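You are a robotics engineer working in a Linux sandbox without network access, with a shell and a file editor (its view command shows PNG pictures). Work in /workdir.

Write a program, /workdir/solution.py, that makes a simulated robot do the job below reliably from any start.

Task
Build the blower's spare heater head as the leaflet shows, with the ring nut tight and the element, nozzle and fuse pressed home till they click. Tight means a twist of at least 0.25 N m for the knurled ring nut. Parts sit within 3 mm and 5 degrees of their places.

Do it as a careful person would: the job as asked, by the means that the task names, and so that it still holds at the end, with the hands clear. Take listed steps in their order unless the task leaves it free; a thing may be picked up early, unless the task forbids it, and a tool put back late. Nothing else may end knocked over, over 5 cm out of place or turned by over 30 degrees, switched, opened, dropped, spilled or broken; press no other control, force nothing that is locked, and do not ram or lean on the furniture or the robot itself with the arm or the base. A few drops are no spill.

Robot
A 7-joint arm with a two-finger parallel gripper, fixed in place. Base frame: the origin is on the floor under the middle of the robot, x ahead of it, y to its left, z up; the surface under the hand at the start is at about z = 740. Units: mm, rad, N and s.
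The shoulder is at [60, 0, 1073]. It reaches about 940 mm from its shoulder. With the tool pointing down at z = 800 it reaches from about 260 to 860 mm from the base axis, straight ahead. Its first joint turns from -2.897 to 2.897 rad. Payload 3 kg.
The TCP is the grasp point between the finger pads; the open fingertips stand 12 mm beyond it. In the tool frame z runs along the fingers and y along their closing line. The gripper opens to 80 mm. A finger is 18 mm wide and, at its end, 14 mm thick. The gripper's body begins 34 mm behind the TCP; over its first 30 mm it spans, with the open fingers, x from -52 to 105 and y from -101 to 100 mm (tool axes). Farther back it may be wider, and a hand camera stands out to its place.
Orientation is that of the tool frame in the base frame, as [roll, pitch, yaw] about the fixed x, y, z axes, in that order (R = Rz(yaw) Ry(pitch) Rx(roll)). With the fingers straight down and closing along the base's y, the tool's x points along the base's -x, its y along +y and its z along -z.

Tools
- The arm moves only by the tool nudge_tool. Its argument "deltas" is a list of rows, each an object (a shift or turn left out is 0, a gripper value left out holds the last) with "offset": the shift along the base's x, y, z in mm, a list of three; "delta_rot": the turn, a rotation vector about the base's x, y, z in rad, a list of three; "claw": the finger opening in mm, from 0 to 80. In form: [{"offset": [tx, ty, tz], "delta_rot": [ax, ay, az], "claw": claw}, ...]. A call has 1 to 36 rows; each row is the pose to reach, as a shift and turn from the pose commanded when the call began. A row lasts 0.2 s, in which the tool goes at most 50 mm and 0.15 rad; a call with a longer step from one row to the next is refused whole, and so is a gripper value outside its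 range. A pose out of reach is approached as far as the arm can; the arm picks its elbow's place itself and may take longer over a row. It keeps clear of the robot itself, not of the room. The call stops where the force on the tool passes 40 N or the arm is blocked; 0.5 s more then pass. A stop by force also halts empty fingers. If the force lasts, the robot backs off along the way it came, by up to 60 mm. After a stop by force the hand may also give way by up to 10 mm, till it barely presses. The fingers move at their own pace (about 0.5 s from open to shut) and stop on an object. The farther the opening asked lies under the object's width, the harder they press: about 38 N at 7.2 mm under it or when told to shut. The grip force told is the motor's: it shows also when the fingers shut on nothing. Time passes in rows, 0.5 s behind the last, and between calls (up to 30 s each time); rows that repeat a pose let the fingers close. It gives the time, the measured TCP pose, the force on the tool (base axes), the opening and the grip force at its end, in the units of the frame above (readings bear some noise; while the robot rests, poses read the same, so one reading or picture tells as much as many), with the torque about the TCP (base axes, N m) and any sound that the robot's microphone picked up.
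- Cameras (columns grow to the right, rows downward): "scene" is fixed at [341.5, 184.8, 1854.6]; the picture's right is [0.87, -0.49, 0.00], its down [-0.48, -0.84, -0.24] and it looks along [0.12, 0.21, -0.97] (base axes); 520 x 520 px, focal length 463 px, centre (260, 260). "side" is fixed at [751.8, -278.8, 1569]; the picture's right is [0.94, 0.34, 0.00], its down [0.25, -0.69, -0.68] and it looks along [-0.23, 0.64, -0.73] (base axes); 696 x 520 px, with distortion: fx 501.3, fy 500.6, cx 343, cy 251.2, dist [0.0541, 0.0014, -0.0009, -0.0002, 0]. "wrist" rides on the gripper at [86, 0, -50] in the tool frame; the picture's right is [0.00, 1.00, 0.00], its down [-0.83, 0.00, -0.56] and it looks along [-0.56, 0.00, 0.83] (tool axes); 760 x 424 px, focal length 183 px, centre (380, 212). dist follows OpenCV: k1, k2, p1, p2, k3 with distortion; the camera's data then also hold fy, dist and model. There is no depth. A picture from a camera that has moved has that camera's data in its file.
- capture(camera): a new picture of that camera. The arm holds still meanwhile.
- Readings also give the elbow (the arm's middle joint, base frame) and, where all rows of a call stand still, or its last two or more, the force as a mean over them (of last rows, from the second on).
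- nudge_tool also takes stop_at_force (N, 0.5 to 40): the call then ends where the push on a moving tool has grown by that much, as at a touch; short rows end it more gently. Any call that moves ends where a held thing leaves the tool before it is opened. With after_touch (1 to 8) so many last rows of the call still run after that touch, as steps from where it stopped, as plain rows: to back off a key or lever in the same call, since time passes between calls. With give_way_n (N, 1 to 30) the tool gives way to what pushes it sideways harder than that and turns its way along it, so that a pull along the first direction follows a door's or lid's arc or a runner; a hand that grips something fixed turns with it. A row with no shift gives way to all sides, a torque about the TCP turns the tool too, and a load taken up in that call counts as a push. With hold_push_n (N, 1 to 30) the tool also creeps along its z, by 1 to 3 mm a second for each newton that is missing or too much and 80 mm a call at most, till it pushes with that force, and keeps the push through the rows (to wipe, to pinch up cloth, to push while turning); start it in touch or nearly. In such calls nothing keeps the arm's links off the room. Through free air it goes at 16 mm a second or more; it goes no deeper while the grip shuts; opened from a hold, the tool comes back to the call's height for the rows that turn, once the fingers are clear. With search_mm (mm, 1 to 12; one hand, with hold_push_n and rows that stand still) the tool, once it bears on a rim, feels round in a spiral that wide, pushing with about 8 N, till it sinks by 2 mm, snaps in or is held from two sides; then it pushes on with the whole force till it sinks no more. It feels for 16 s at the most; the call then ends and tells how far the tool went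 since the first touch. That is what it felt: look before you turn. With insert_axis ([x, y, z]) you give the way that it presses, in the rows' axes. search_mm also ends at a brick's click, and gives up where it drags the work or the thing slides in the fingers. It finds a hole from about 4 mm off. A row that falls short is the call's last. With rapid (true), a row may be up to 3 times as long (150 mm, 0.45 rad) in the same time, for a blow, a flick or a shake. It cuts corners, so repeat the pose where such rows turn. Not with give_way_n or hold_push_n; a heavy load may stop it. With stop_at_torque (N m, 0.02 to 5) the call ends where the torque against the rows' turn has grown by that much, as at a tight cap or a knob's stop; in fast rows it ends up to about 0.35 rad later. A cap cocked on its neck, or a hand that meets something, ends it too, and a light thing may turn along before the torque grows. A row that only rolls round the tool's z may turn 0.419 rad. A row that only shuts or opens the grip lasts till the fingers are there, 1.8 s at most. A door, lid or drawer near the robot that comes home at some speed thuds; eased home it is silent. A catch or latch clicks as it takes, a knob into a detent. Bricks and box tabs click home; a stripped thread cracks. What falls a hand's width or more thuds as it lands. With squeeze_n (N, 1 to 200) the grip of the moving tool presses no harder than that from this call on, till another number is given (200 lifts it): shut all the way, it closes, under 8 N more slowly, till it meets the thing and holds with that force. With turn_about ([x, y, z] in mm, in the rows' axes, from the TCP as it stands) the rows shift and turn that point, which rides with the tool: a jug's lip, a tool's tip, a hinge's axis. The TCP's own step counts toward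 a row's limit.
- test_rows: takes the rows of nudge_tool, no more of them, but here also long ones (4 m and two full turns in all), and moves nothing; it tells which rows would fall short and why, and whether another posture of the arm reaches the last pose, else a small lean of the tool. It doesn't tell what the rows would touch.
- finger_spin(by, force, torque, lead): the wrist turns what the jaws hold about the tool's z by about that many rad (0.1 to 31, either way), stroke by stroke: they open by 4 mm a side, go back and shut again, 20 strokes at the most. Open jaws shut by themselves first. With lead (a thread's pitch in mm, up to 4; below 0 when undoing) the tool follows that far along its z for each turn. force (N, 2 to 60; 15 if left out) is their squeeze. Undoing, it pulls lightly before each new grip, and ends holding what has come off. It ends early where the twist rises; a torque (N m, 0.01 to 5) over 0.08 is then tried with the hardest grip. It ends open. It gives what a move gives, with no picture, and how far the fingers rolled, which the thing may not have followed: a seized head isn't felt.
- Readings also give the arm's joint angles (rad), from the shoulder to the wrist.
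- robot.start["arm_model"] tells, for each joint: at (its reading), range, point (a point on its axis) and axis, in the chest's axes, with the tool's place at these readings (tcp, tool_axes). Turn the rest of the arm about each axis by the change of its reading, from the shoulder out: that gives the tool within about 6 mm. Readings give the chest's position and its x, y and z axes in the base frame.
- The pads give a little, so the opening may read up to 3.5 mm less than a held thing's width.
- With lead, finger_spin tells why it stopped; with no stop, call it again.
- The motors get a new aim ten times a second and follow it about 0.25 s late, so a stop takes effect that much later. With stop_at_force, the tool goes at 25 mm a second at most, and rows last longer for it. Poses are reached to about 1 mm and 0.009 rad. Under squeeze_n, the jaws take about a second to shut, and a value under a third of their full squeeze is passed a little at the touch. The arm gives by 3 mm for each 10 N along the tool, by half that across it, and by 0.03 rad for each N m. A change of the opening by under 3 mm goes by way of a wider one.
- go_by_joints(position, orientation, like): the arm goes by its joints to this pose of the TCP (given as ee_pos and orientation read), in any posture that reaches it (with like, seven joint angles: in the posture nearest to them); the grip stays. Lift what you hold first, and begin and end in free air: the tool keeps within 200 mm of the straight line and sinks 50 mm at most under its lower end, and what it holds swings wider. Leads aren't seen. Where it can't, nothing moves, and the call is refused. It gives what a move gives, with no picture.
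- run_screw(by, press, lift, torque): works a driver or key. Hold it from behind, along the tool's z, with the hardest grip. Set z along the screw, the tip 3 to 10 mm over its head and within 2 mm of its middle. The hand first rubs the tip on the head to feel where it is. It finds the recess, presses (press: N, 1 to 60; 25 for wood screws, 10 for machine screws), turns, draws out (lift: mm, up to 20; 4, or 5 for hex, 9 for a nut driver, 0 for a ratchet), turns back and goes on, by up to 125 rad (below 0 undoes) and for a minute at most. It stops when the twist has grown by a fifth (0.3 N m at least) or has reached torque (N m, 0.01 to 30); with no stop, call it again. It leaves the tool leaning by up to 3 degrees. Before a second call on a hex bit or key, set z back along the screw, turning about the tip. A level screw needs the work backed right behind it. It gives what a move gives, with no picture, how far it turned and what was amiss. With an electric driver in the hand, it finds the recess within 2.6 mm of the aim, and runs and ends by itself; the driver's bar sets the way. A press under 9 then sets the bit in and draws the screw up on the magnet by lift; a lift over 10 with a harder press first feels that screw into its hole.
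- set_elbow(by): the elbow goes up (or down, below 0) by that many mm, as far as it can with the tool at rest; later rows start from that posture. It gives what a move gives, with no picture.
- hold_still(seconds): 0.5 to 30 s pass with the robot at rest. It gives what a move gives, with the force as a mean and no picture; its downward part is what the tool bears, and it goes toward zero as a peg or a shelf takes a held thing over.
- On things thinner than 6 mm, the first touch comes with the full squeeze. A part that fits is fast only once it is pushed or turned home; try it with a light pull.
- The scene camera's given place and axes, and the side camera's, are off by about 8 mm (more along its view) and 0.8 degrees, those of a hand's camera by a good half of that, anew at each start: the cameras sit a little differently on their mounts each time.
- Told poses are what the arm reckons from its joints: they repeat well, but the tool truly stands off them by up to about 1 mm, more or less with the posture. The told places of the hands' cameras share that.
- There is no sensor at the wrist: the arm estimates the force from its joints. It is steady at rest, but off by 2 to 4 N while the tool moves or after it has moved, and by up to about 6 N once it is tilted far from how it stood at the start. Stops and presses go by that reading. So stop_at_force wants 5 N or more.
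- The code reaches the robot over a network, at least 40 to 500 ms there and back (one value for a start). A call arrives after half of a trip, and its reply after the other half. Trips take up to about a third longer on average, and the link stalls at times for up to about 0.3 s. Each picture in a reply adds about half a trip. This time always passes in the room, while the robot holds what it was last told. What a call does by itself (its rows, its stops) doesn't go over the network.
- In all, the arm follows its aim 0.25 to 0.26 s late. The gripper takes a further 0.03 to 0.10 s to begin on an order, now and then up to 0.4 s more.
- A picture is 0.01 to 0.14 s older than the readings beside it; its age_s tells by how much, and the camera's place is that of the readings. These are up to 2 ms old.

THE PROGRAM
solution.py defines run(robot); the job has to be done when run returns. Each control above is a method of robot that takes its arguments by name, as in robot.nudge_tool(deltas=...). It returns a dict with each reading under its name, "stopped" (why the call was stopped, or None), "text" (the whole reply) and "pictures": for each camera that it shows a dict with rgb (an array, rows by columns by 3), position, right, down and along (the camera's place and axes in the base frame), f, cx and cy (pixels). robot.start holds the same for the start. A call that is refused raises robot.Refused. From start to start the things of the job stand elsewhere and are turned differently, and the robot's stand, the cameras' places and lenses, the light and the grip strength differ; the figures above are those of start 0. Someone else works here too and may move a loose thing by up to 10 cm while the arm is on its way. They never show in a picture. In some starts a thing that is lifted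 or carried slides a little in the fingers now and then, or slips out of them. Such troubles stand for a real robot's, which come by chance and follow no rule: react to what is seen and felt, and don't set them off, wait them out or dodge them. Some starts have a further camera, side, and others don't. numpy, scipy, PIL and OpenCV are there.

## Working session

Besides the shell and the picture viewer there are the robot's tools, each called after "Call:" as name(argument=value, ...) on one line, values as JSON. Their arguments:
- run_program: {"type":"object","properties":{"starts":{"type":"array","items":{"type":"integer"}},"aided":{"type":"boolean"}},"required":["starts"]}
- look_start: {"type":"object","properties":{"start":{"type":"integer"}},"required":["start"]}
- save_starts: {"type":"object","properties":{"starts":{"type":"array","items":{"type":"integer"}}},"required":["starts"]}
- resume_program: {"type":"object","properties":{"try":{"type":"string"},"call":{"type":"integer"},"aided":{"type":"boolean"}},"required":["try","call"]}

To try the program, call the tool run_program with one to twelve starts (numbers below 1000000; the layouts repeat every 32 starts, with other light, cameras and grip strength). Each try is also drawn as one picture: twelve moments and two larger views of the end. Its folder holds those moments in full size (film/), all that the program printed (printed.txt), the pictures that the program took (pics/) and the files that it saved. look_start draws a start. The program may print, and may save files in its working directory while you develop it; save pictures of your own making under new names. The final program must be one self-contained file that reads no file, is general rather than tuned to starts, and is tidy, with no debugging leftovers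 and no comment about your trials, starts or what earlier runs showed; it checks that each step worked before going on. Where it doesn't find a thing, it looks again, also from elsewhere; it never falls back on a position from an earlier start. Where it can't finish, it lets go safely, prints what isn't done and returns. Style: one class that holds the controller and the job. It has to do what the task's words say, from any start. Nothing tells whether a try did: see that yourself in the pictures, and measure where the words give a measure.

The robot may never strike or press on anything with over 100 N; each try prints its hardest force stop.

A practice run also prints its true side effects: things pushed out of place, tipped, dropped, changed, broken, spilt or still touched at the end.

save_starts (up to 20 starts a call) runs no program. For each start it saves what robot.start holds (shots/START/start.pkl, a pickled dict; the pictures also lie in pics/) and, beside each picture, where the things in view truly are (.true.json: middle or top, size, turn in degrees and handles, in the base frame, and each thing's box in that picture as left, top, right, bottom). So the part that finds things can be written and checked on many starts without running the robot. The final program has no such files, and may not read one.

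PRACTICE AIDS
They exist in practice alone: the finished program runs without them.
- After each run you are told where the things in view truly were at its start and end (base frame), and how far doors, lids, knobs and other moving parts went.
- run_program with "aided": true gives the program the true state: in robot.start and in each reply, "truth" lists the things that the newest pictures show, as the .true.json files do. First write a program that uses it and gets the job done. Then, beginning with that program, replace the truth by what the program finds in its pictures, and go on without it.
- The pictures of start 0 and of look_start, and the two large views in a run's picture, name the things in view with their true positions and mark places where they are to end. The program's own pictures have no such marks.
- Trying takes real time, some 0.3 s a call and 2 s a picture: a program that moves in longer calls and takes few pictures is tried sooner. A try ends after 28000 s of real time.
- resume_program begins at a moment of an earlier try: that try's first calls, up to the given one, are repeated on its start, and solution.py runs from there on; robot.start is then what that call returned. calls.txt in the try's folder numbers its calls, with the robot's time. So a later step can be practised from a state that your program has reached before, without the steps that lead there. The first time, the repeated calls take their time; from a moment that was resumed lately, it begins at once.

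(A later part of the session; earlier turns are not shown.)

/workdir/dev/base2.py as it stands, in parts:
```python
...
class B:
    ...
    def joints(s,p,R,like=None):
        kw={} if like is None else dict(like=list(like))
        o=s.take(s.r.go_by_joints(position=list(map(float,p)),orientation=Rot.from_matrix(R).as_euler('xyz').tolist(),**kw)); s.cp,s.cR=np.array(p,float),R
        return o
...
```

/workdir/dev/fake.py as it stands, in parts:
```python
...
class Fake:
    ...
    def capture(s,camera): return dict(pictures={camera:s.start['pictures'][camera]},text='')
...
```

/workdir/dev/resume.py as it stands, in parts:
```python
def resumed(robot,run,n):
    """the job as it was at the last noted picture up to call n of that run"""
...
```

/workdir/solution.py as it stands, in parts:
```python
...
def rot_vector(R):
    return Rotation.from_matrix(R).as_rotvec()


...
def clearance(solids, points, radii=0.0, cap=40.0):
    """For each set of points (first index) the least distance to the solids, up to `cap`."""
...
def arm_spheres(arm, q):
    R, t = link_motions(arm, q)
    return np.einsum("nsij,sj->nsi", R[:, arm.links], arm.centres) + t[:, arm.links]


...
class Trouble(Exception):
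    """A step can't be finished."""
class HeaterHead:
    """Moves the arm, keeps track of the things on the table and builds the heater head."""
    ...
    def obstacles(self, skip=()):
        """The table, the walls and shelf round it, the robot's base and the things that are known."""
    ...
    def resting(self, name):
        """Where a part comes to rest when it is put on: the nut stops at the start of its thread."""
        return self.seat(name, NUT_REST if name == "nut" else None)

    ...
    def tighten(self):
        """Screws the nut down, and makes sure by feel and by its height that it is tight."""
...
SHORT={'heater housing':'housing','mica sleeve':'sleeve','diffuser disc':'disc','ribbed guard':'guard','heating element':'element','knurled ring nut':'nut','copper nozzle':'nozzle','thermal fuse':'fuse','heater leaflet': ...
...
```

```bash
cd /workdir && cat src/i_work.py src/z_run.py; cat mk.sh; cat dev/hooks.py dev/trace.py
```

```text
    # ---- taking parts and setting them down

    def confirm(self, name, view, slack=1.0):
        """Measures a thing again in one view; False if it isn't where it was, None if the view can't tell.

        A thing that was missed at this very place before, and then found there after all, just shows badly.
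        """
        frame = self.things[name]
        found = self.fit(name, frame, [view], [slack, slack, 0.1, 1e-4, 1e-4, 0.004 * (name == "housing")])
        if found.count < (35 if name == "housing" else 20):
            return None
        if found.support > SEEN:
            self.put(name, found.frame)
            return True
        before, self.missed[name] = self.missed.get(name, np.inf), frame.p
        return None if np.linalg.norm(frame.p - before) < 4 else False

    def confirm_stack(self, top, view):
        """Measures the housing and a part on it again in one view; False unless that bears their place out."""
        seen = [self.confirm("housing", view, 1.5)]
        if top != "housing":
            seen.append(self.confirm(top, view, 0.4 if seen[0] else 1.5))
        if seen == [None, True]:
            self.follow_part(top)
        return True in seen and False not in seen

    def follow_part(self, name):
        """Shifts the housing to where a part on it has just been measured."""
        measured, base = self.things[name], self.things["housing"]
        self.put("housing", pose(base.p + (measured.p - self.seat(name).p) * [1, 1, 0], base.R))
        self.things[name] = measured

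    def height_of(self, name, views):
        """The height of a fitted part's foot on the housing, or None if the views don't show it."""
        found = max((self.fit(name, lifted(self.seat(name), by), views, [0.5, 0.5, 2, 1e-4, 1e-4, 1e-4]) for by in (0, 5)),
                    key=lambda other: other.support)
        return found.frame.p[2] - self.things["housing"].p[2] if found.support > SEEN else None

    def take(self, name, grasp):
        """Grips a part and lifts it, unless it has moved or is missed."""
        hand, opening = compose(inverse(grasp.frame), grasp.tool), self.approach_opening(name)
        self.things[name] = grasp.frame
        rise = 60.0
        if self.on_stack(name, grasp.frame):
            rise = max(rise, self.seat(name, FITTINGS[name].mouth + 25).p[2] - grasp.frame.p[2])
        if not self.travel(lifted(grasp.tool, rise), opening) or self.confirm(name, self.glance()) is False:
            return
        tool = compose(self.things[name], hand)
        self.line(lifted(tool, rise))
        if self.line(tool, 5.0, stop_at_force=7):
            self.set_fingers(0.0, squeeze_n=200)
        if not self.holds(name):
            self.set_fingers(opening)
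            self.shift(rise * UP, 10.0)
            return
        grip = compose(inverse(self.tool), self.things[name])
        axis = unit(grip.R[:, 2] * [1, 0, 1])
        self.held, self.grip = name, pose(grip.p * [1, 0, 1], rot(swing(grip.R[:, 2], axis)) @ grip.R)
        self.grip_view, self.grip_width = None, self.width
        del self.things[name]
        self.shift(rise * UP, 6.0)
        self.keeps_hold(self.glance())

    def shove(self, name):
        """Pushes or rolls a part along the table toward a freer spot; False if there is no way to."""
        plan = self.plan_shove(name)
        if plan and self.travel(lifted(plan.tool, 60), 0.0) and self.confirm(name, self.glance()) is not False:
            if plan.rolls:
                self.line(lifted(plan.tool, 6), 5.0, stop_at_force=5)
                self.shift(-8 * UP, 1.0, stop_at_force=5, free=False)
                self.shift(plan.run * plan.way, 4.0, stop_at_force=15, free=False)
            elif self.line(plan.tool, 5.0, stop_at_force=5):
                self.shift(plan.run * plan.way, 4.0, stop_at_force=6)
                self.shift(-4 * plan.way)
            self.last_seen[name] = self.things.pop(name).p + plan.moved * plan.way
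            self.shift(60 * UP, 10.0)
        return plan is not None

    def relocate(self, name):
        """Takes a part any way that the hand can and sets it down on a free spot; False if there is no way to."""
        grasp = self.plan_handling(name)
        if grasp:
            self.take(name, grasp)
            if self.held:
                self.set_down()
        return grasp is not None

    def pick_up(self, name, views, tries):
        """Takes a part so that it can be fitted, or else brings it to where that is easier."""
        loose = not self.on_stack(name, self.things[name])
        if loose and tries % 4 == 3 and self.shove(name):
            return
        known = name != "element" or tilt_of(self.things[name]) < 0.6 or self.find_pins(views)
        grasp = known and self.plan_grasp(name)
        if grasp:
            self.take(name, grasp)
        elif not (self.relocate(name) or loose and self.shove(name)):
            self.last_seen[name] = self.things.pop(name).p

    def keeps_hold(self, view):
        """Measures how the held part sits in the fingers, or notes that it is gone."""
        if self.loaded():
            self.measure_grip(view)
            return True
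        self.note_loss()
        return False

    def note_loss(self):
        """The part has left the fingers: it is to be looked for below them."""
        name, frame, self.held = self.held, compose(self.tool, self.grip), None
        self.last_seen[name] = frame.p
        if self.on_stack(name, frame):
            self.things[name] = self.resting(name)
        self.set_fingers(self.approach_opening(name))

    def let_go(self, rise):
        """Opens the fingers and rises clear of the part."""
        name = self.held
        self.shift(max(self.tool.p[2] - self.aim.p[2] - 0.5, 0) * UP, free=False)
        self.things[name], self.held = compose(self.tool, self.grip), None
        self.set_fingers(FITTINGS[name].width + 9)
        self.shift(rise * UP, 12.0)

    def set_down(self):
        """Puts the held part down on a free spot."""
        for _ in range(3):
            tool = self.plan_rest()
            if tool is None:
                break
            arrived = self.travel(lifted(tool, 45))
            if not self.keeps_hold(self.glance()):
                return
            if arrived:
                lowest = (np.vstack([self.load(), hand_points(self.width)]) @ self.tool.R[2]).min() + self.tool.p[2]
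                if self.shift((TABLE_Z + 6 - lowest) * UP, 5.0, stop_at_force=6, free=False):
                    self.shift(-8 * UP, 1.0, stop_at_force=5, free=False)
                return self.let_go(60.0)
        raise Trouble(f"the {self.held} can't be set down")

    # ---- putting parts on

    def foot(self):
        """Where the held part's foot is, from its place on the housing."""
        return compose(self.tool, self.grip).p - self.seat(self.held, 0).p

    def line_up(self):
        """Brings the held part over its place and measures both; gives the part's pose there, or None."""
        name, fitting = self.held, FITTINGS[self.held]
        turns, inspected = self.turns(name), False
        for _ in range(5):
            tools, cost = self.placings(name, self.grip, turns)
            cost += 0.25 * np.array([np.linalg.norm(rot_vector(tool.R @ self.aim.R.T)) for tool in tools])
            if not np.isfinite(cost.min()):
                return None
            turn = turns[cost.argmin()]
            arrived = self.travel(compose(turned(self.seat(name, fitting.mouth + 32), turn), inverse(self.grip)))
            view = self.glance()
            if not self.keeps_hold(view):
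                return None
            if arrived and (self.confirm_stack(fitting.on, view) or inspected):
                part = turned(self.seat(name, 0), turn)
                if fitting.on != "housing":
                    part.p = at_height(self.things[fitting.on].p, part.p[2])
                if gap(compose(self.tool, self.grip), lifted(part, fitting.mouth + 32)) < 12:
                    return part
            else:
                self.inspect("housing")
                inspected = True
        return None

    def sink(self, height, step, axis=None):
        """Lowers the held part's foot to that height, steering it toward the point `axis`; False if it catches."""
        by = (height - self.foot()[2]) * UP
        if axis is not None:
            off = (axis - compose(self.tool, self.grip).p)[:2]
            by[:2] = unit(off) * max(0.7 * np.linalg.norm(off) - 0.12, 0)
        return self.shift(by, step, stop_at_force=5, free=False) and self.foot()[2] < height + 1.2

    def feed(self, part):
        """Feeds the held part down as far as a firm grip takes it, feeling round where it catches; False if it sticks."""
        name, fitting, snaps = self.held, FITTINGS[self.held], self.snaps
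        end = fitting.firm or self.release_height(name, self.grip)
        self.line(compose(lifted(part, fitting.mouth + 14), inverse(self.grip)), 5.0, stop_at_force=8)
        pecks, peck = iter(PIN_PECKS if name == "element" else PECKS), np.zeros(3)
        while self.foot()[2] > end + 1.2 and self.loaded() and not (fitting.click and self.snaps > snaps):
            if not self.sink(max(self.foot()[2] - 4, end), 1.0, part.p + peck):
                before, peck = peck, next(pecks, None)
                if peck is None:
                    return False
                now, change = compose(self.aim, self.grip), peck - before
                now = pose(now.p + at_height(change, self.tool.p[2] - self.aim.p[2] + 2), now.R @ rot_z(change[2]))
                self.line(compose(now, inverse(self.grip)), 2.0)
        return self.loaded()

    def press(self, force, way):
        """Pushes down in small steps, no harder than `force` and no farther than `way`; True if something clicks."""
        snaps, end = self.snaps, self.tool.p[2] - way
        while self.snaps == snaps and self.tool.p[2] - self.aim.p[2] < force / 2.5 and self.tool.p[2] > end:
            self.shift(-UP, free=False)
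        self.shift(-UP, free=False)
        return self.snaps > snaps

    def insert(self):
        """Puts the held part on the housing; True if it is seen to have gone home."""
        name, fitting, snaps = self.held, FITTINGS[self.held], self.snaps
        part = self.line_up()
        if part is None:
            return False
        done = self.feed(part)
        if done and fitting.click:
            done = self.snaps > snaps or self.press(fitting.click, self.foot()[2] - fitting.seat.p[2] + 4)
        elif done and fitting.release < fitting.firm:
            self.set_fingers(0.0, squeeze_n=2)
            if self.sink(fitting.firm - 20, 1.5):
                self.sink(fitting.release, 3.0)
        rise = fitting.mouth + 25 - self.foot()[2]
        if not done:
            if not self.loaded():
                self.note_loss()
            self.shift(rise * UP, 4.0, free=False)
            return False
        self.let_go(rise)
        self.things[name] = self.resting(name)
        view = self.glance()
        self.confirm("housing", view)
        return bool(self.confirm(name, view, 0.6))

    def clicks_missing(self, *more):
        return sum(FITTINGS[name].click > 0 for name in [*self.fitted, *more]) - self.snaps + self.pops

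    def is_home(self, name):
        """Whether a part, as last measured, has gone down into its place and, if it clicks, was heard to."""
        frame = self.things[name]
        return (self.on_stack(name, frame) and abs(frame.p[2] - self.resting(name).p[2]) < 5 and tilt_of(frame) < 0.08
                and not (FITTINGS[name].click and self.clicks_missing(name) > 0))

    def poke(self, name):
        """Presses a fitted part home again with a fingertip."""
        top, options = self.seat(name).p + SHAPES[name].length * UP, []
        for lean, opening, tip in (((0.7, 0.0, (-9, 0, 12)), (-0.6, 0.0, (9, 0, 12))) if name == "fuse" else
                                   ((0.0, 60.0, (0, 39.5, 12)),)):
            options += [pose(top - R @ tip, R) for R in (tool_axes(side, lean) for side in TURNS)]
        inside = ["guard"] * (name == "element")
        cost = self.awkwardness([lifted(tool, 4) for tool in options], (0, 45), opening, skip=inside,
                                close=[part for part in ["housing", *self.fitted] if part not in inside])
        if np.isfinite(cost.min()):
            hand = compose(inverse(self.things["housing"]), options[cost.argmin()])
            arrived = self.travel(lifted(options[cost.argmin()], 45), opening)
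            if arrived and self.confirm("housing", self.glance()) is not False:
                self.line(lifted(compose(self.things["housing"], hand), 5), 3.0, stop_at_force=5)
                self.press(FITTINGS[name].click, 9.0)
                self.shift(45 * UP, 5.0)

    def secure(self):
        """Presses home again whatever was heard to come loose."""
        within_reach = [name for name in self.fitted if FITTINGS[name].click and (name != "element" or "nozzle" not in self.fitted)]
        for name in within_reach[::-1] * 2:
            if self.clicks_missing() > 0:
                self.poke(name)
        if self.clicks_missing() > 0:
            raise Trouble("a part has come loose and can't be pressed home again")

    def fit_part(self, name):
        """Takes a part and puts it on, gripping it anew or finding it again as often as that needs."""
        tries = failures = 0
        for _ in range(40):
            if self.held is None:
                views = self.inspect(name)
                if self.is_home(name):
                    break
                if self.clicks_missing() > 0 and not self.on_stack(name, self.things[name]):
                    self.secure()
                if tries > 15:
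                    raise Trouble(f"the hand can't get at the {name}")
                self.pick_up(name, views, tries)
                tries, failures = tries + 1, 0
            elif not np.isfinite(self.placings(name, self.grip, self.turns(name))[1].min()) or (
                    failures >= 2 and self.rests(name, self.grip)):
                self.set_down()
            elif self.insert():
                break
            else:
                tries, failures = 0, failures + 1
        else:
            raise Trouble(f"the {name} can't be put on")
        self.things[name] = self.resting(name)
        self.fitted.append(name)
        self.secure()

    # ---- the ring nut

    def nut_hand(self, plan, side):
        """The hand's pose at that side of a stroke, which follows the thread."""
        return lifted(self.nut_hold(plan.hold, side), (side - plan.last) / np.pi)

    def turn_hand(self, plan, start, end, step=0.12, **options):
        sides = np.linspace(start, end, 2 + int(abs(end - start) / step))[1:]
        return self.send([self.nut_hand(plan, side) for side in [*sides, end]], **options)

    def stroke(self, plan):
        """One turn of the nut with a light grip, which slips before it can drag the housing."""
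        self.set_fingers(0.0, squeeze_n=12)
        done = self.holds("nut") and self.turn_hand(plan, plan.first, plan.last, free=False)
        self.set_fingers(76.0)
        return done and self.turn_hand(plan, plan.last, plan.first, 0.14)

    def wrench(self, plan):
        """A short twist with a hard grip, bearing down on the housing; gives the most torque that the nut took.

        The torque shows in how far the arm lags behind its aim.
        """
        self.set_fingers(0.0, squeeze_n=200)
        height, start, side, torques = self.aim.p[2] - 2.5, self.tool, plan.first, []
        self.shift(-2.5 * UP, free=False)
        for side in np.arange(plan.first - 0.03, max(plan.first - 0.13, plan.last - 0.01), -0.03):
            goal = self.nut_hold(plan.hold, side)
            self.line(pose(at_height(goal.p, height), goal.R), free=False)
            torques.append((plan.first - side + rot_vector(self.tool.R @ start.R.T)[2] - 0.006) / 0.03)
            if torques[-1] > 1.5 * FIRM:
                break
        self.shift(2.5 * UP, free=False)
        self.set_fingers(76.0)
        self.turn_hand(plan, side, plan.first)
        return max(torques)

    def reach_nut(self, plan, inspected):
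        """Brings the open fingers down round the nut; False if the housing isn't where it was."""
        if not (self.travel(lifted(self.nut_hand(plan, plan.first), 130), 76.0)
                and (self.confirm_stack("guard", self.glance()) or inspected)
                and self.line(lifted(self.nut_hand(plan, plan.first), 12), 5.0, stop_at_force=8)):
            return False
        self.confirm_stack("guard", self.glance())
        return self.line(self.nut_hand(plan, plan.first), 5.0, stop_at_force=8)

    def run_down(self, plan):
        """Turns the nut down its thread till it takes a firm twist, and takes it once more; False if it doesn't."""
        left = np.pi * (self.things["nut"].p[2] - self.seat("nut").p[2])
        while left > -10 and self.stroke(plan):
            left -= plan.first - plan.last
            if left < 1 and self.wrench(plan) > FIRM and any(self.wrench(plan) > FIRM for _ in range(2)):
                return True
        return False

    def tighten(self):
        """Screws the nut down, and makes sure by feel and by its height that it is tight."""
        for attempt in range(5):
            plan = self.plan_strokes()
            if plan is None:
                raise Trouble("the hand can't get at the ring nut")
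            firm = self.reach_nut(plan, attempt > 0) and self.run_down(plan)
            self.shift(max(self.seat("nut").p[2] + 150 - self.aim.p[2], 0) * UP, 12.0)
            self.confirm("guard", self.glance(), 3.0)
            self.follow_part("guard")
            height = self.height_of("nut", self.inspect("housing"))
            self.things["nut"] = self.seat("nut", height or NUT_REST)
            self.secure()
            if firm and height and height < FITTINGS["nut"].seat.p[2] + 1.5:
                return
        raise Trouble("the ring nut can't be tightened")

    # ---- the job

    def slide_housing(self, goal):
        """Slides the bare housing along the table to that place by its neck."""
        frame = self.things["housing"]
        hands = [pose(TOWER + 70 * UP, tool_axes(side)) for side in TURNS]
        cost = sum(self.awkwardness([compose(pose(p, frame.R), hand) for hand in hands], (0, 60), 64.0, skip=["housing"])
                   for p in np.linspace(frame.p, goal, 3))
        hand = hands[cost.argmin()]
        if not (np.isfinite(cost.min()) and self.travel(lifted(compose(frame, hand), 60), 64.0)
                and self.confirm("housing", self.glance(), 1.5) is not False):
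            return
        if self.line(compose(self.things["housing"], hand), 5.0, stop_at_force=7):
            self.set_fingers(0.0, squeeze_n=200)
            self.shift(at_height(goal - self.things["housing"].p, 0), 5.0, free=False)
            self.set_fingers(64.0)
            self.put("housing", compose(self.tool, inverse(hand)))
        self.shift(60 * UP, 10.0)

    def arrange_housing(self):
        """Draws the housing nearer if the hand couldn't work at it where it stands."""
        for _ in range(3):
            goal = self.plan_housing()
            if goal is None:
                return
            for name in self.in_the_way("housing", goal - self.things["housing"].p):
                self.inspect(name)
                self.relocate(name)
            self.slide_housing(goal)
            self.inspect("housing")

    def check(self):
        """A last look, which also takes the hand clear."""
        views = self.inspect("housing")
        for name in ("nut", "nozzle", "fuse"):
            height = self.height_of(name, views)
            if height and abs(height - FITTINGS[name].seat.p[2]) > 3:
                raise Trouble(f"the {name} isn't in its place")
        self.secure()

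    def build(self):
        self.first_look()
        self.survey()
        self.arrange_housing()
        for name in FITTINGS:
            self.fit_part(name)
            self.done.append(name)
            if name == "nut":
                self.tighten()
                self.done.append("tightening")
        self.check()
        self.done.append("last check")

    def withdraw(self):
        """Sets down what is held, opens the hand and takes it up out of the way."""
        with contextlib.suppress(Trouble, self.robot.Refused):
            if self.held is not None:
                self.set_down()
        with contextlib.suppress(self.robot.Refused):
            if self.held is not None:
                self.shift((TABLE_Z - self.aim.p[2]) * UP, 5.0, stop_at_force=5, free=False)
                self.let_go(60.0)
            self.set_fingers(max(self.opening, self.width))
            self.travel(lifted(self.aim, np.clip(1050 - self.aim.p[2], 0, 150)))

    def work(self):
        try:
            self.build()
            print("The heater head is built.")
        except (Trouble, self.robot.Refused) as trouble:
            self.withdraw()
            left = [step for step in (*FITTINGS, "tightening", "last check") if step not in self.done]
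            print(f"Stopped because {trouble}. Not done: {', '.join(left)}.")


def run(robot):
    HeaterHead(robot).work()
cd /workdir && cat src/[a-i]*_*.py dev/hooks.py dev/trace.py > solution.py && python -m py_compile solution.py && wc -l solution.py


# ---- development hooks
import pickle, time
np.set_printoptions(precision=2, suppress=True, linewidth=170)
STD=('clock','ee_pos','orientation','wrist_force','ft_torque','width','gripper_force','joint angles','elbow','joints allow','chest ','mean force','stops so far','taken')
def log(*a):
    with open('log.txt','a') as f: print(*a,file=f)
class Spy:
    def __init__(s,r):
        s.r=r; s.start=r.start; s.Refused=r.Refused; s.truth={}; s.shots=[]; s.last=r.start; s.see(r.start); s.n=0; s.truth0=dict(s.truth)
    def see(s,o):
        for t in o.get('truth',[]) or []: s.truth[t['name']]=t
    def __getattr__(s,name):
        f=getattr(s.r,name)
        def call(**kw):
            o=f(**kw); s.see(o); s.n+=1
            if 'ee_pos' in o: s.last=o
            ex=[l[:150] for l in o.get('text','').split('\n') if l and not l.startswith(STD)]
            if ex: log('   >>',s.n,s.last.get('clock'),ex)
            if name=='capture':
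                s.shots.append(dict(cam=kw['camera'],pic=o['pictures'][kw['camera']],ee_pos=s.last['ee_pos'],orientation=s.last['orientation'],width=s.last['width'],truth=dict(s.truth),n=s.n,clock=s.last.get('clock')))
            return o
        return call
    def save(s,**more):
        pickle.dump(dict(start={k:v for k,v in s.start.items()},shots=s.shots,truth=s.truth,truth0=s.truth0,**more),open('shots.pkl','wb'))


SHORT={'heater housing':'housing','mica sleeve':'sleeve','diffuser disc':'disc','ribbed guard':'guard','heating element':'element','knurled ring nut':'nut','copper nozzle':'nozzle','thermal fuse':'fuse','heater leaflet':'leaflet'}
def tru(job,name):
    t={SHORT.get(k,k):v for k,v in job.robot.truth.items()}.get(name)
    return '' if t is None else f"T{name} {t['centre']} y{t['yaw']:.0f} t{t['tilt']} {t['foot_top_z']}"
def fr(name,f):
    c=f.p+f.R[:,2]*(SHAPES[name].length/2 if name in FITTINGS else 38)
    return f'{name} {c.round(1)} y{np.degrees(yaw_of(f)):.1f} t{np.degrees(tilt_of(f)):.1f}'
def gr(g): return 'None' if g is None else f'{g.p.round(2)} ax{np.degrees(np.arctan2(g.R[0,2],-g.R[2,2])):.2f}'
def trace(method,show):
    inner=getattr(HeaterHead,method)
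    def outer(self,*a,**k):
        before=Record(things=dict(self.things),grip=self.grip,held=self.held,fits=len(FITS))
        out=inner(self,*a,**k)
        try:
            text=show(self,before,out,*a,**k)
        except Exception as e: text=f'trace error {e!r}'
        if text is not None: log(f"{self.robot.n:4d} {self.robot.last['clock']:6.1f} {method}",text)
        return out
    setattr(HeaterHead,method,outer)
FITS=[]
_fo=fit_outline
def fit_outline(thing,*a,**k):
    f=_fo(thing,*a,**k); FITS.append(f); return f
def note_shot(s,**k):
    if s.robot.shots: s.robot.shots[-1].setdefault('notes',[]).append(dict(k,things={n:(f.p,f.R) for n,f in s.things.items()},held=s.held,grip=s.grip and (s.grip.p,s.grip.R),fitted=list(s.fitted),last_seen=dict(s.last_seen),mount=(s.mount.p,s.mount.R),table=(s.table.p,s.table.R)))
trace('glance',lambda s,b,o: note_shot(s,what='glance'))
trace('survey',lambda s,b,o: ' '.join(n for n in SHAPES if n not in s.things))
trace('search',lambda s,b,o,n: fr(n,s.things[n])+' '+tru(s,n))
trace('inspect',lambda s,b,o,n: note_shot(s,what='inspect',name=n,views=len(o)) or fr(n,s.things[n])+f' sup {s.fit(n,s.things[n],o,[.01]*3+[1e-5]*3).support:.2f} '+tru(s,n))
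trace('confirm',lambda s,b,o,n,*a: note_shot(s,what='confirm',name=n,ok=o) or f'{o} {fr(n,s.things[n])} d{(s.things[n].p-b.things[n].p).round(2)} sup {FITS[-1].support:.2f}/{FITS[-1].count} '+tru(s,n))
trace('measure_grip',lambda s,b,o,v: note_shot(s,what='grip',ok=o) or f'{o} w{s.width} {gr(b.grip)} -> '+f'{gr(s.grip)} near {FITS[b.fits].support:.2f}/{FITS[b.fits].count} best {max(f.support for f in FITS[b.fits:]):.2f} n{len(FITS)-b.fits}'+'  '+fr(b.held,compose(s.tool,s.grip))+' '+tru(s,b.held))
trace('take',lambda s,b,o,n,t: f'{n} {s.held is not None} c{t.cost:.1f} w{s.width} q{s.joints}')
trace('travel',lambda s,b,o,g,*a: None if o else f'FAILED {g.p} gap {gap(s.tool,g):.1f} q{s.joints}')
trace('change_posture',lambda s,b,o,g: f'{o} q{s.joints}')
trace('line_up',lambda s,b,o: f'{o and o.p} q{s.joints}')
trace('sink',lambda s,b,o,h,st,trim=None: f'{o} to {h:.1f} foot {s.foot()} '+(f'off {(compose(s.tool,s.grip).p-trim)[:2]} ' if trim is not None else '')+f'lag {(s.tool.p-s.aim.p).round(1)} F{s.force} c{s.clicks}')
trace('feed',lambda s,b,o,p: f'{o}')
trace('press',lambda s,b,o,*a: f'{o} z {s.tool.p[2]} foot {s.foot() if s.held else None} c{s.clicks}')
trace('insert',lambda s,b,o: f'{b.held} {o} c{s.clicks}')
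trace('plan_strokes',lambda s,b,o: o and f'{[h is o.hold for h in NUT_HOLDS].index(True)} {o.first:.2f} {o.last:.2f}')
trace('stroke',lambda s,b,o,p: f'{o} lag {(s.tool.p-s.aim.p).round(1)} c{s.clicks}')
trace('wrench',lambda s,b,o,p: f'{o:.2f}')
trace('poke',lambda s,b,o,n: f'{n} c{s.clicks}')
trace('set_down',lambda s,b,o: fr(b.held,s.things[b.held]) if b.held in s.things else 'lost')
trace('note_loss',lambda s,b,o: f'{b.held} at {s.tool.p}')
trace('slide_housing',lambda s,b,o,g: f'{g}'+' got '+fr('housing',s.things['housing']))
trace('height_of',lambda s,b,o,n,v: f'{n} {o and round(o,1)}')
trace('swing_joints',lambda s,b,o,*a: f'{o} q{s.joints}')
trace('plan_handling',lambda s,b,o,n: o and f'{n} {gr(compose(inverse(o.tool),o.frame))} c{o.cost:.1f}')
HeaterHead.clicks=property(lambda s: s.snaps-s.pops)
trace('find_pins',lambda s,b,o,v: f'{o} '+fr('element',s.things['element'])+f' roll {np.degrees(roll_of(s.things["element"])):.0f} '+tru(s,'element'))
trace('plan_shove',lambda s,b,o,n: f'{n} '+str(o and (o.rolls,o.tool.p.round(),o.tool.R[:,2],o.way)))
trace('plan_grasp',lambda s,b,o,n: None if o else f'{n} None')
trace('tighten',lambda s,b,o: 'done')


def run(robot):
    import traceback
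    spy=Spy(robot); job=HeaterHead(spy)
    try:
        job.work(); log('END',job.done); print(round(spy.last['clock']),'s')
    except Exception as e:
        print('CRASH',repr(e)[:200]); log(traceback.format_exc())
    spy.save()
```

```bash
cd /workdir && cat lg; grep -l leant runs/*/log.txt; for r in 037_start127 035_start111 034_start85 031_start38; do echo == $r; grep -n leant runs/$r/log.txt | cut -c1-260 | head -8; done; cat dev/resume.py; cat dev/w1.py; cat dev/w2.py
```

```text
#!/usr/bin/env python
"""lg RUN [pattern] [from] [to]: compact log"""
import sys,re,glob
run=glob.glob('/workdir/runs/'+sys.argv[1])[0]; pat=sys.argv[2] if len(sys.argv)>2 else '.'
lo=int(sys.argv[3]) if len(sys.argv)>3 else 0; hi=int(sys.argv[4]) if len(sys.argv)>4 else 1e9
for l in open(run+'/log.txt'):
    l=l.rstrip(); m=re.match(r'\s*(?:>> )?(\d+)',l); n=int(m.group(1)) if m else lo
    if not lo<=n<=hi or not re.search(pat,l): continue
    if pat=='.' and 'sink True' in l: continue
    l=re.sub(r'; the commanded pose now.*','',l).replace('the force on the tool changed by as much as was asked','F')
    l=re.sub(r'\.0(?=[,\]])','',l); l=re.sub(r'\s+',' ',l).replace('[ ','[').replace(' ]',']').replace(', ',' ')
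    print(l[:230])
runs/031_start38/log.txt
runs/034_start85/log.txt
runs/035_start111/log.txt
runs/037_start127/log.txt
== 037_start127
178:   >> 459 803.2 ['the forearm leant on something, up to 31 N', 'hardest press of base, trunk or arm so far: 31 N']
179:   >> 460 804.3 ['the forearm leant on something, up to 30 N', 'hardest press of base, trunk or arm so far: 31 N']
182:   >> 462 806.3 ['the forearm leant on something, up to 46 N', 'hardest press of base, trunk or arm so far: 44 N', 'stopped in row 2: the arm was blocked (forearm on something outside); the commanded pose is now the measured one']
207:   >> 483 855.0 ['the forearm leant on something, up to 29 N', 'hardest press of base, trunk or arm so far: 44 N']
209:   >> 484 856.5 ['the forearm leant on something, up to 35 N', 'hardest press of base, trunk or arm so far: 44 N']
210:   >> 485 857.5 ['the forearm leant on something, up to 33 N', 'hardest press of base, trunk or arm so far: 44 N']
211:   >> 486 858.3 ['the forearm leant on something, up to 46 N', 'hardest press of base, trunk or arm so far: 44 N', 'stopped in row 2: the arm was blocked (forearm on something outside); the commanded pose is now the measured one']
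212:   >> 487 859.3 ['the forearm leant on something, up to 9 N', 'hardest press of base, trunk or arm so far: 44 N']
== 035_start111
186:   >> 375 685.5 ['the forearm leant on something, up to 42 N', 'hardest press of base, trunk or arm so far: 39 N', 'stopped in row 6: the arm was blocked (forearm on something outside); the commanded pose is now the measured one']
187:   >> 376 686.3 ['the forearm leant on something, up to 6 N', 'hardest press of base, trunk or arm so far: 39 N']
188:   >> 377 688.3 ['the forearm leant on something, up to 6 N', 'hardest press of base, trunk or arm so far: 39 N']
== 034_start85
104:   >> 204 403.5 ['the forearm leant on something, up to 9 N']
105:   >> 205 405.2 ['the forearm leant on something, up to 14 N']
== 031_start38
293:   >> 604 1151.0 ['the wrist leant on something, up to 29 N']


def resumed(robot,run,n):
    """the job as it was at the last noted picture up to call n of that run"""
    d=pickle.load(open(f'/workdir/runs/{run}/shots.pkl','rb'))
    spy=Spy(robot); now=spy.start; spy.start=d['start']; job=HeaterHead(spy); spy.n=n
    s=[s for s in d['shots'] if 'notes' in s and s['n']<=n][-1]; N=s['notes'][-1]; spy.truth=dict(s['truth'])
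    job.things={k:pose(*f) for k,f in N['things'].items()}; job.fitted=list(N['fitted']); job.held=N['held']; job.grip=N['grip'] and pose(*N['grip']); job.mount=pose(*N['mount'])
    job.last_seen=dict(N.get('last_seen',{})); job.grip_width=s['width']
    if 'table' in N: job.table=pose(*N['table'])
    else:
        job.first_look(); V=[]
        for s in d['shots'][:8]:
            v=make_view(s['pic']); v.tool=pose(s['ee_pos'],Rotation.from_euler('xyz',s['orientation']).as_matrix()); v.free=hand_mask(v,job.mount,80.); mount_camera([v],job.mount); v.tone=table_tone(v,job.table_points(20.)); V.append(v)
        job.table=find_table(V,job.table.p,yaw_of(job.table)+np.radians(np.arange(-2,2.1,0.5)),30,4.0)
    job.rest(); job.aim=job.tool; job.opening=0.0 if job.held else job.width
    job.snaps=sum(FITTINGS[f].click>0 for f in job.fitted)
    return spy,job


def run(robot):
    spy,job=resumed(robot,'035_start116',RESUME_AT)
    job.things['nut']=job.resting('nut'); job.fitted=['element','sleeve','disc','guard','nut']
    def show(tag):
        T={}
        for cam in ('wrist','scene'):
            for t in robot.capture(camera=cam).get('truth',[]): T[SHORT.get(t['name'],t['name'])]=t
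        n,h=T.get('nut'),T.get('element') or T.get('housing')
        print(tag, n and (n['yaw'],n['centre']), 'housing' in T and (T['housing']['yaw'],T['housing']['centre']), n and 'housing' in T and round(n['yaw']-T['housing']['yaw'],1))
    s0,w0,l0=HeaterHead.stroke,HeaterHead.wrench,HeaterHead.line
    def stroke(s,p): o=s0(s,p); show('stroke'); return o
    def wrench(s,p):
        rec=[]
        def line(s,*a,**k):
            o=l0(s,*a,**k); rec.append((round(rot_vector(s.tool.R@s.aim.R.T)[2],4),round(s.torque[2],2))); return o
        rec.append((round(rot_vector(s.tool.R@s.aim.R.T)[2],4),round(s.torque[2],2)))
        HeaterHead.line=line; o=w0(s,p); HeaterHead.line=l0; show(f'wrench {o:.2f} {[(float(a),float(b)) for a,b in rec]}'); return o
    HeaterHead.stroke,HeaterHead.wrench=stroke,wrench
    show('start'); job.tighten(); show('end')


def run(robot):
    spy,job=resumed(robot,'035_start111',371)
    def show(tag,o=None):
        q=job.joints[None]; room=clearance(job.obstacles(),arm_spheres(job.arm,q),job.arm.radii)[0]
        print(tag,job.joints,'elbow',spy.last['elbow'],'tool',job.tool.p,f'arm room {room:.0f}',f"t{spy.last['clock']}",[l for l in spy.last['text'].split('\n') if l and not l.startswith(STD)])
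    show('start')
    q,sl=settle_arm(job.arm,job.joints[None],job.aim.p[None],job.aim.R[None],24); print('want',q,sl)
    sw=np.linspace(job.joints,q[0],10); print(job.room(*tool_poses(job.arm,sw),sw,job.obstacles()))
    for by in (50,200):
        job.note(spy.set_elbow(by=by)); show(f'set {by}')
    job.rest(2); show('rest')
    for k in range(4):
        job.shift(-10*UP,5.); show('down')
    job.note(spy.set_elbow(by=200)); show('set')
    for k in range(3):
        job.shift(40*UP,5.); show('up')
    job.note(spy.set_elbow(by=200)); show('set')
```

```bash
cd /workdir && ./lg 037_start127 '>>|wrench|plan_strokes|stroke|height_of|swing|tighten|inspect' | tail -150 | cut -c1-220
```

```text
 449 769.8 swing_joints False q[1.45 0.78 -0.84 1.71 -2.54 0.3 0.07]
 455 784.6 inspect housing [633.1 464.1 778.4] y-147.3 t0.0 sup 0.52
 455 784.6 height_of nut 64.4
 455 784.6 plan_strokes 1 3.52 2.32
 >> 459 803.2 ['the forearm leant on something up to 31 N' 'hardest press of base trunk or arm so far: 31 N']
 >> 460 804.3 ['the forearm leant on something up to 30 N' 'hardest press of base trunk or arm so far: 31 N']
 >> 462 806.3 ['the forearm leant on something up to 46 N' 'hardest press of base trunk or arm so far: 44 N' 'stopped in row 2: the arm was blocked (forearm on something outside); the commanded pose is now the measured o
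 >> 463 808.7 ['hardest press of base trunk or arm so far: 44 N']
 >> 464 809.8 ['hardest press of base trunk or arm so far: 44 N']
 >> 466 815.2 ['hardest press of base trunk or arm so far: 44 N']
 >> 467 816.7 ['hardest press of base trunk or arm so far: 44 N']
 467 816.7 swing_joints True q[0.69 0.45 -0.01 2.11 -0.45 0.52 -1.61]
 >> 468 817.8 ['hardest press of base trunk or arm so far: 44 N']
 >> 470 823.9 ['hardest press of base trunk or arm so far: 44 N']
 >> 471 825.0 ['hardest press of base trunk or arm so far: 44 N']
 472 825.0 inspect housing [632.8 463.9 778.5] y-147.3 t0.0 sup 0.53
 472 825.0 height_of nut 64.3
 472 825.0 plan_strokes 1 3.52 2.32
 >> 473 836.5 ['hardest press of base trunk or arm so far: 44 N']
 >> 474 837.5 ['hardest press of base trunk or arm so far: 44 N']
 >> 476 843.4 ['hardest press of base trunk or arm so far: 44 N']
 >> 477 844.5 ['hardest press of base trunk or arm so far: 44 N']
 >> 479 846.0 ['hardest press of base trunk or arm so far: 44 N']
 >> 480 847.6 ['hardest press of base trunk or arm so far: 44 N']
 >> 481 850.9 ['hardest press of base trunk or arm so far: 44 N']
 >> 482 852.3 ['hardest press of base trunk or arm so far: 44 N']
 >> 483 855.0 ['the forearm leant on something up to 29 N' 'hardest press of base trunk or arm so far: 44 N']
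 483 855.0 stroke True lag [-0.7 1.5 5.2] c1
 >> 484 856.5 ['the forearm leant on something up to 35 N' 'hardest press of base trunk or arm so far: 44 N']
 >> 485 857.5 ['the forearm leant on something up to 33 N' 'hardest press of base trunk or arm so far: 44 N']
 >> 486 858.3 ['the forearm leant on something up to 46 N' 'hardest press of base trunk or arm so far: 44 N' 'stopped in row 2: the arm was blocked (forearm on something outside); the commanded pose is now the measured o
 >> 487 859.3 ['the forearm leant on something up to 9 N' 'hardest press of base trunk or arm so far: 44 N']
 >> 488 860.3 ['hardest press of base trunk or arm so far: 44 N']
 >> 489 861.3 ['the forearm leant on something up to 35 N' 'hardest press of base trunk or arm so far: 44 N' 'stopped in row 2: the arm was blocked (forearm on something outside); the commanded pose is now the measured o
 489 861.3 wrench 0.82
 >> 490 862.8 ['the forearm leant on something up to 11 N' 'hardest press of base trunk or arm so far: 44 N']
 >> 491 863.8 ['the forearm leant on something up to 7 N' 'hardest press of base trunk or arm so far: 44 N']
 >> 492 864.6 ['the forearm leant on something up to 36 N' 'hardest press of base trunk or arm so far: 44 N' 'stopped in row 2: the arm was blocked (forearm on something outside); the commanded pose is now the measured o
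 >> 493 865.6 ['the forearm leant on something up to 26 N' 'hardest press of base trunk or arm so far: 44 N']
 >> 494 867.0 ['the forearm leant on something up to 18 N' 'hardest press of base trunk or arm so far: 44 N']
 >> 495 867.9 ['the forearm leant on something up to 37 N' 'hardest press of base trunk or arm so far: 44 N' 'stopped in row 2: the arm was blocked (forearm on something outside); the commanded pose is now the measured o
 495 867.9 wrench 0.66
 >> 496 870.7 ['the forearm leant on something up to 11 N' 'hardest press of base trunk or arm so far: 44 N']
 >> 497 871.8 ['hardest press of base trunk or arm so far: 44 N']
 >> 499 878.1 ['hardest press of base trunk or arm so far: 44 N']
 >> 500 879.9 ['hardest press of base trunk or arm so far: 44 N']
 500 879.9 swing_joints True q[0.69 0.45 -0.02 2.11 -0.44 0.53 -1.63]
 >> 501 881.0 ['hardest press of base trunk or arm so far: 44 N']
 >> 503 886.7 ['hardest press of base trunk or arm so far: 44 N']
 >> 504 887.8 ['hardest press of base trunk or arm so far: 44 N']
 505 887.8 inspect housing [633. 463.9 778.4] y-147.7 t0.0 sup 0.52
 505 887.8 height_of nut 64.2
 505 887.8 tighten done
 >> 506 892.3 ['hardest press of base trunk or arm so far: 44 N']
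 >> 507 893.5 ['hardest press of base trunk or arm so far: 44 N']
 507 893.5 swing_joints True q[0.45 0.8 -0.01 1.46 0.01 0.88 0.09]
 >> 508 894.6 ['hardest press of base trunk or arm so far: 44 N']
 >> 510 899.1 ['hardest press of base trunk or arm so far: 44 N']
 >> 511 900.5 ['hardest press of base trunk or arm so far: 44 N']
 511 900.5 swing_joints True q[0.47 0.7 0. 1.64 0. 0.79 -1.97]
 >> 512 901.6 ['hardest press of base trunk or arm so far: 44 N']
 513 901.6 inspect nozzle [688.7 302.8 765.5] y0.0 t0.0 sup 0.61
 >> 514 905.1 ['hardest press of base trunk or arm so far: 44 N']
 >> 515 906.2 ['hardest press of base trunk or arm so far: 44 N']
 >> 517 907.4 ['hardest press of base trunk or arm so far: 44 N']
 >> 518 910.6 ['hardest press of base trunk or arm so far: 44 N']
 >> 519 912.0 ['hardest press of base trunk or arm so far: 44 N']
 >> 520 914.8 ['hardest press of base trunk or arm so far: 44 N']
 >> 521 915.9 ['hardest press of base trunk or arm so far: 44 N']
 >> 523 919.8 ['hardest press of base trunk or arm so far: 44 N']
 >> 524 920.9 ['hardest press of base trunk or arm so far: 44 N']
 >> 526 922.8 ['hardest press of base trunk or arm so far: 44 N']
 >> 527 924.5 ['hardest press of base trunk or arm so far: 44 N']
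 >> 528 926.3 ['hardest press of base trunk or arm so far: 44 N']
 >> 529 928.1 ['hardest press of base trunk or arm so far: 44 N']
 >> 530 929.7 ['hardest press of base trunk or arm so far: 44 N']
 >> 531 931.1 ['hardest press of base trunk or arm so far: 44 N']
 >> 532 932.0 ['hardest press of base trunk or arm so far: 44 N']
 >> 533 933.0 ['hardest press of base trunk or arm so far: 44 N']
 >> 534 934.0 ['hardest press of base trunk or arm so far: 44 N']
 >> 535 935.0 ['hardest press of base trunk or arm so far: 44 N']
 >> 536 936.0 ['hardest press of base trunk or arm so far: 44 N']
 >> 537 937.0 ['hardest press of base trunk or arm so far: 44 N']
 >> 538 937.9 ['hardest press of base trunk or arm so far: 44 N']
 >> 539 938.9 ['hardest press of base trunk or arm so far: 44 N']
 >> 540 939.9 ['hardest press of base trunk or arm so far: 44 N']
 >> 541 940.9 ['hardest press of base trunk or arm so far: 44 N']
 >> 542 941.9 ['hardest press of base trunk or arm so far: 44 N']
 >> 543 942.8 ['hardest press of base trunk or arm so far: 44 N']
 >> 544 943.8 ['hardest press of base trunk or arm so far: 44 N']
 >> 545 944.8 ['hardest press of base trunk or arm so far: 44 N']
 >> 546 945.8 ['hardest press of base trunk or arm so far: 44 N']
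 >> 547 946.8 ['hardest press of base trunk or arm so far: 44 N']
 >> 548 947.8 ['hardest press of base trunk or arm so far: 44 N']
 >> 549 948.7 ['hardest press of base trunk or arm so far: 44 N']
 >> 550 949.7 ['heard: snap' 'hardest press of base trunk or arm so far: 44 N']
 >> 551 950.7 ['hardest press of base trunk or arm so far: 44 N']
 >> 552 951.7 ['hardest press of base trunk or arm so far: 44 N']
 >> 553 952.7 ['hardest press of base trunk or arm so far: 44 N']
 >> 554 954.2 ['hardest press of base trunk or arm so far: 44 N']
 >> 555 955.3 ['hardest press of base trunk or arm so far: 44 N']
 >> 557 960.7 ['hardest press of base trunk or arm so far: 44 N']
 >> 558 961.9 ['hardest press of base trunk or arm so far: 44 N']
 558 961.9 swing_joints True q[0.64 0.43 -0.02 2.16 0.02 0.55 0.08]
 >> 559 963.0 ['hardest press of base trunk or arm so far: 44 N']
 >> 561 967.5 ['hardest press of base trunk or arm so far: 44 N']
 >> 562 968.9 ['hardest press of base trunk or arm so far: 44 N']
 562 968.9 swing_joints True q[0.62 0.36 0.05 2.29 -0.03 0.49 -1.94]
 >> 563 970.0 ['hardest press of base trunk or arm so far: 44 N']
 564 970.0 inspect fuse [506.5 318.9 760.] y0.0 t0.0 sup 0.58
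 >> 565 975.1 ['hardest press of base trunk or arm so far: 44 N']
 >> 566 976.5 ['hardest press of base trunk or arm so far: 44 N']
 566 976.5 swing_joints True q[0.81 0.71 0.01 1.69 -0.56 1.46 -0.48]
 >> 567 977.6 ['hardest press of base trunk or arm so far: 44 N']
 >> 569 978.8 ['hardest press of base trunk or arm so far: 44 N']
 >> 570 982.0 ['hardest press of base trunk or arm so far: 44 N']
 >> 571 983.0 ['hardest press of base trunk or arm so far: 44 N']
 >> 572 985.8 ['hardest press of base trunk or arm so far: 44 N']
 >> 573 986.9 ['hardest press of base trunk or arm so far: 44 N']
 >> 575 992.5 ['hardest press of base trunk or arm so far: 44 N']
 >> 576 993.5 ['hardest press of base trunk or arm so far: 44 N']
 >> 578 995.4 ['hardest press of base trunk or arm so far: 44 N']
 >> 579 997.2 ['hardest press of base trunk or arm so far: 44 N']
 >> 580 999.0 ['hardest press of base trunk or arm so far: 44 N']
 >> 581 1000.6 ['hardest press of base trunk or arm so far: 44 N']
 >> 582 1002.4 ['hardest press of base trunk or arm so far: 44 N']
 >> 583 1004.1 ['hardest press of base trunk or arm so far: 44 N']
 >> 584 1005.9 ['hardest press of base trunk or arm so far: 44 N']
 >> 585 1006.9 ['hardest press of base trunk or arm so far: 44 N']
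 >> 586 1007.9 ['hardest press of base trunk or arm so far: 44 N']
 >> 587 1008.9 ['hardest press of base trunk or arm so far: 44 N']
 >> 588 1009.9 ['hardest press of base trunk or arm so far: 44 N']
 >> 589 1010.8 ['hardest press of base trunk or arm so far: 44 N']
 >> 590 1011.8 ['heard: snap' 'hardest press of base trunk or arm so far: 44 N']
 >> 591 1012.8 ['hardest press of base trunk or arm so far: 44 N']
 >> 592 1013.8 ['hardest press of base trunk or arm so far: 44 N']
 >> 593 1015.1 ['hardest press of base trunk or arm so far: 44 N']
 >> 594 1016.6 ['hardest press of base trunk or arm so far: 44 N']
 >> 595 1017.7 ['hardest press of base trunk or arm so far: 44 N']
 >> 597 1021.3 ['hardest press of base trunk or arm so far: 44 N']
 >> 598 1022.6 ['hardest press of base trunk or arm so far: 44 N']
 598 1022.6 swing_joints True q[0.69 0.45 -0.01 2.11 -0.45 0.53 -1.62]
 >> 599 1023.7 ['hardest press of base trunk or arm so far: 44 N']
 >> 601 1030.7 ['hardest press of base trunk or arm so far: 44 N']
 >> 602 1031.8 ['hardest press of base trunk or arm so far: 44 N']
 603 1031.8 inspect housing [634. 464.9 778.5] y-148.5 t0.0 sup 0.48
 603 1031.8 height_of nut 63.8
 603 1031.8 height_of nozzle 180.4
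 603 1031.8 height_of fuse 30.5
END ['element' 'sleeve' 'disc' 'guard' 'nut' 'tightening' 'nozzle' 'fuse' 'last check']
```

```bash
cd /workdir && ls runs/037_start127; sed -n 455,490p runs/037_start127/calls.txt | cut -c1-300; ./lg 037_start127 'wrench|plan_strokes|stroke|height_of|swing|tighten|inspect|change_p' 200 460 | cut -c1-200
```

```text
calls.txt
film
film.png
log.txt
pics
printed.txt
shots.pkl
solution.py
455 784.7 s capture
456 796.3 s nudge_tool
457 797.4 s hold_still
458 797.5 s capture
459 803.2 s nudge_tool
460 804.3 s hold_still
461 804.4 s capture
462 806.3 s nudge_tool
463 808.7 s nudge_tool
464 809.8 s hold_still
465 809.8 s capture
466 815.2 s nudge_tool
467 816.7 s go_by_joints
468 817.8 s hold_still
469 817.9 s capture
470 823.9 s nudge_tool
471 825.0 s hold_still
472 825.1 s capture
473 836.5 s nudge_tool
474 837.5 s hold_still
475 837.6 s capture
476 843.4 s nudge_tool
477 844.5 s hold_still
478 844.5 s capture
479 846.0 s nudge_tool
480 847.6 s nudge_tool
481 850.9 s nudge_tool
482 852.3 s nudge_tool
483 855.0 s nudge_tool
484 856.5 s nudge_tool
485 857.5 s nudge_tool
486 858.3 s nudge_tool
487 859.3 s nudge_tool
488 860.3 s nudge_tool
489 861.3 s nudge_tool
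490 862.8 s nudge_tool
 215 376.7 swing_joints True q[0.66 0.81 0.05 1.19 0.2 1.25 -2.07]
 219 385.9 swing_joints True q[0.69 0.79 0. 1.31 -0.04 0.8 0.13]
 221 387.0 inspect nut [639.5 480.1 821.8] y-141.5 t0.0 sup 0.53
 221 387.0 plan_strokes 1 3.52 2.32
 233 421.9 stroke True lag [-0.2 0. -0.1] c1
 237 430.5 stroke True lag [-0. -0.2 0.2] c1
 241 438.6 stroke True lag [0.3 -0.3 -0.2] c1
 245 447.4 stroke True lag [-0.1 0.2 -0.2] c1
 249 455.8 stroke True lag [0.3 -0.1 0.4] c1
 253 464.3 stroke True lag [0.1 -0.4 -0.6] c1
 257 472.7 stroke True lag [0.1 -0.1 -0.1] c1
 261 481.7 stroke True lag [-0.1 -0. 0.] c1
 265 490.4 stroke True lag [-0. 0.4 -0.4] c1
 269 499.2 stroke True lag [0.1 0.3 0.] c1
 273 508.2 stroke True lag [0.1 0. 0.] c1
 277 516.3 stroke True lag [0.2 -0. -0.4] c1
 281 525.1 stroke True lag [0.5 0. 0.3] c1
 285 533.5 stroke True lag [0.5 -0.1 0.4] c1
 289 542.0 stroke True lag [0.7 0.1 0.2] c1
 298 551.4 wrench -0.05
 302 559.6 stroke True lag [-0.1 0.1 0.9] c1
 311 568.9 wrench 0.03
 315 577.8 stroke True lag [-0.2 0.7 0.4] c1
 324 587.5 wrench 0.46
 333 598.4 wrench 0.01
 342 607.8 wrench 0.16
 346 617.3 stroke True lag [0.1 -0.1 0.] c1
 355 627.3 wrench 0.11
 359 637.0 stroke True lag [-0.1 -0.1 0.2] c1
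 368 646.3 wrench 0.24
 372 656.2 stroke True lag [0.4 -0.2 -0.1] c1
 381 665.6 wrench 0.10
 385 675.6 stroke True lag [-0.1 -0.7 0.] c1
 394 686.4 wrench -0.23
 398 696.5 stroke True lag [-0.3 0.2 0.5] c1
 407 707.3 wrench 0.19
 411 716.7 stroke True lag [-0. 0. 0.3] c1
 420 726.4 wrench 0.25
 424 736.5 stroke True lag [-0. 0.2 -0.3] c1
 433 746.1 wrench -0.02
 437 756.4 stroke True lag [0.1 -0.1 0.1] c1
 446 765.7 wrench 0.07
 449 769.8 swing_joints False q[1.45 0.78 -0.84 1.71 -2.54 0.3 0.07]
 455 784.6 inspect housing [633.1 464.1 778.4] y-147.3 t0.0 sup 0.52
 455 784.6 height_of nut 64.4
 455 784.6 plan_strokes 1 3.52 2.32
END ['element' 'sleeve' 'disc' 'guard' 'nut' 'tightening' 'nozzle' 'fuse' 'last check']
```

```bash
cd /workdir && cat dev/adv.py; python dev/adv.py 2>&1 | tail -40; cat runs/037_start127/printed.txt | head -40
```

```text
"""adv.py RUN nut0 nut1 housing1 ...: how far the nut went on its thread (deg, mod 360)"""
import sys,re,glob
a=sys.argv[1:]
for k in range(0,len(a),4):
    run,n0,n1,h1=a[k],*map(float,a[k+1:k+4])
    L=open(glob.glob(f'/workdir/runs/{run}')[0]+'/log.txt').read().split('\n')
    Y=[float(m.group(1)) for l in L if (m:=re.search(r'measure_grip.*  nut \[.*?\] y(\S+)',l))]
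    i=next(i for i,l in enumerate(L) if 'plan_strokes' in l and any('insert nut' in x for x in L[:i]))
    h0=[float(m.group(1)) for l in L[:i] if (m:=re.search(r'True housing \[.*?\] y(\S+)',l))][-1]
    print(run,len(Y),round(((n1-h1)-(n0+Y[-1]-Y[0]-h0)+180)%360-180),[l.split()[-1] for l in L if ' wrench ' in l])
The heater head is built.
1032 s
```

```bash
cd /workdir && cat > dev/w3.py <<'EOF'


def run(robot):
    spy,job=resumed(robot,'037_start127',221)
    job.things['nut']=job.resting('nut'); job.fitted=['element','sleeve','disc','guard','nut']
    def arm():
        q=job.joints[None]; return f'q{job.joints} room {clearance(job.obstacles(),arm_spheres(job.arm,q),job.arm.radii)[0]:.0f}'
    def show(tag):
        T={}
        for cam in ('wrist','scene'):
            for t in robot.capture(camera=cam).get('truth',[]): T[SHORT.get(t['name'],t['name'])]=t
        n,h=T.get('nut'),T.get('element') or T.get('housing')
        print(tag, n and (n['yaw'],n['centre'][2]), 'housing' in T and T['housing']['yaw'], n and 'housing' in T and round(n['yaw']-T['housing']['yaw'],1),arm())
    s0,w0,l0=HeaterHead.stroke,HeaterHead.wrench,HeaterHead.line
    def stroke(s,p): o=s0(s,p); show('stroke'); return o
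    count=[0]
    def wrench(s,p):
        rec=[]
        def line(s,*a,**k):
            o=l0(s,*a,**k); rec.append((round(rot_vector(s.tool.R@s.aim.R.T)[2],4),round(s.torque[2],2))); return o
        rec.append((round(rot_vector(s.tool.R@s.aim.R.T)[2],4),round(s.torque[2],2)))
        HeaterHead.line=line; o=w0(s,p); HeaterHead.line=l0; show(f'wrench {o:.2f} {[(float(a),float(b)) for a,b in rec]}')
        count[0]+=1
        if count[0]>=9: raise Trouble('enough')
        return o
    HeaterHead.stroke,HeaterHead.wrench=stroke,wrench
    show('start')
    try: job.tighten()
    except Trouble: pass
    show('end')
EOF
sh mk.sh && cat dev/resume.py dev/w3.py >> solution.py
```

```text
2145 solution.py
```

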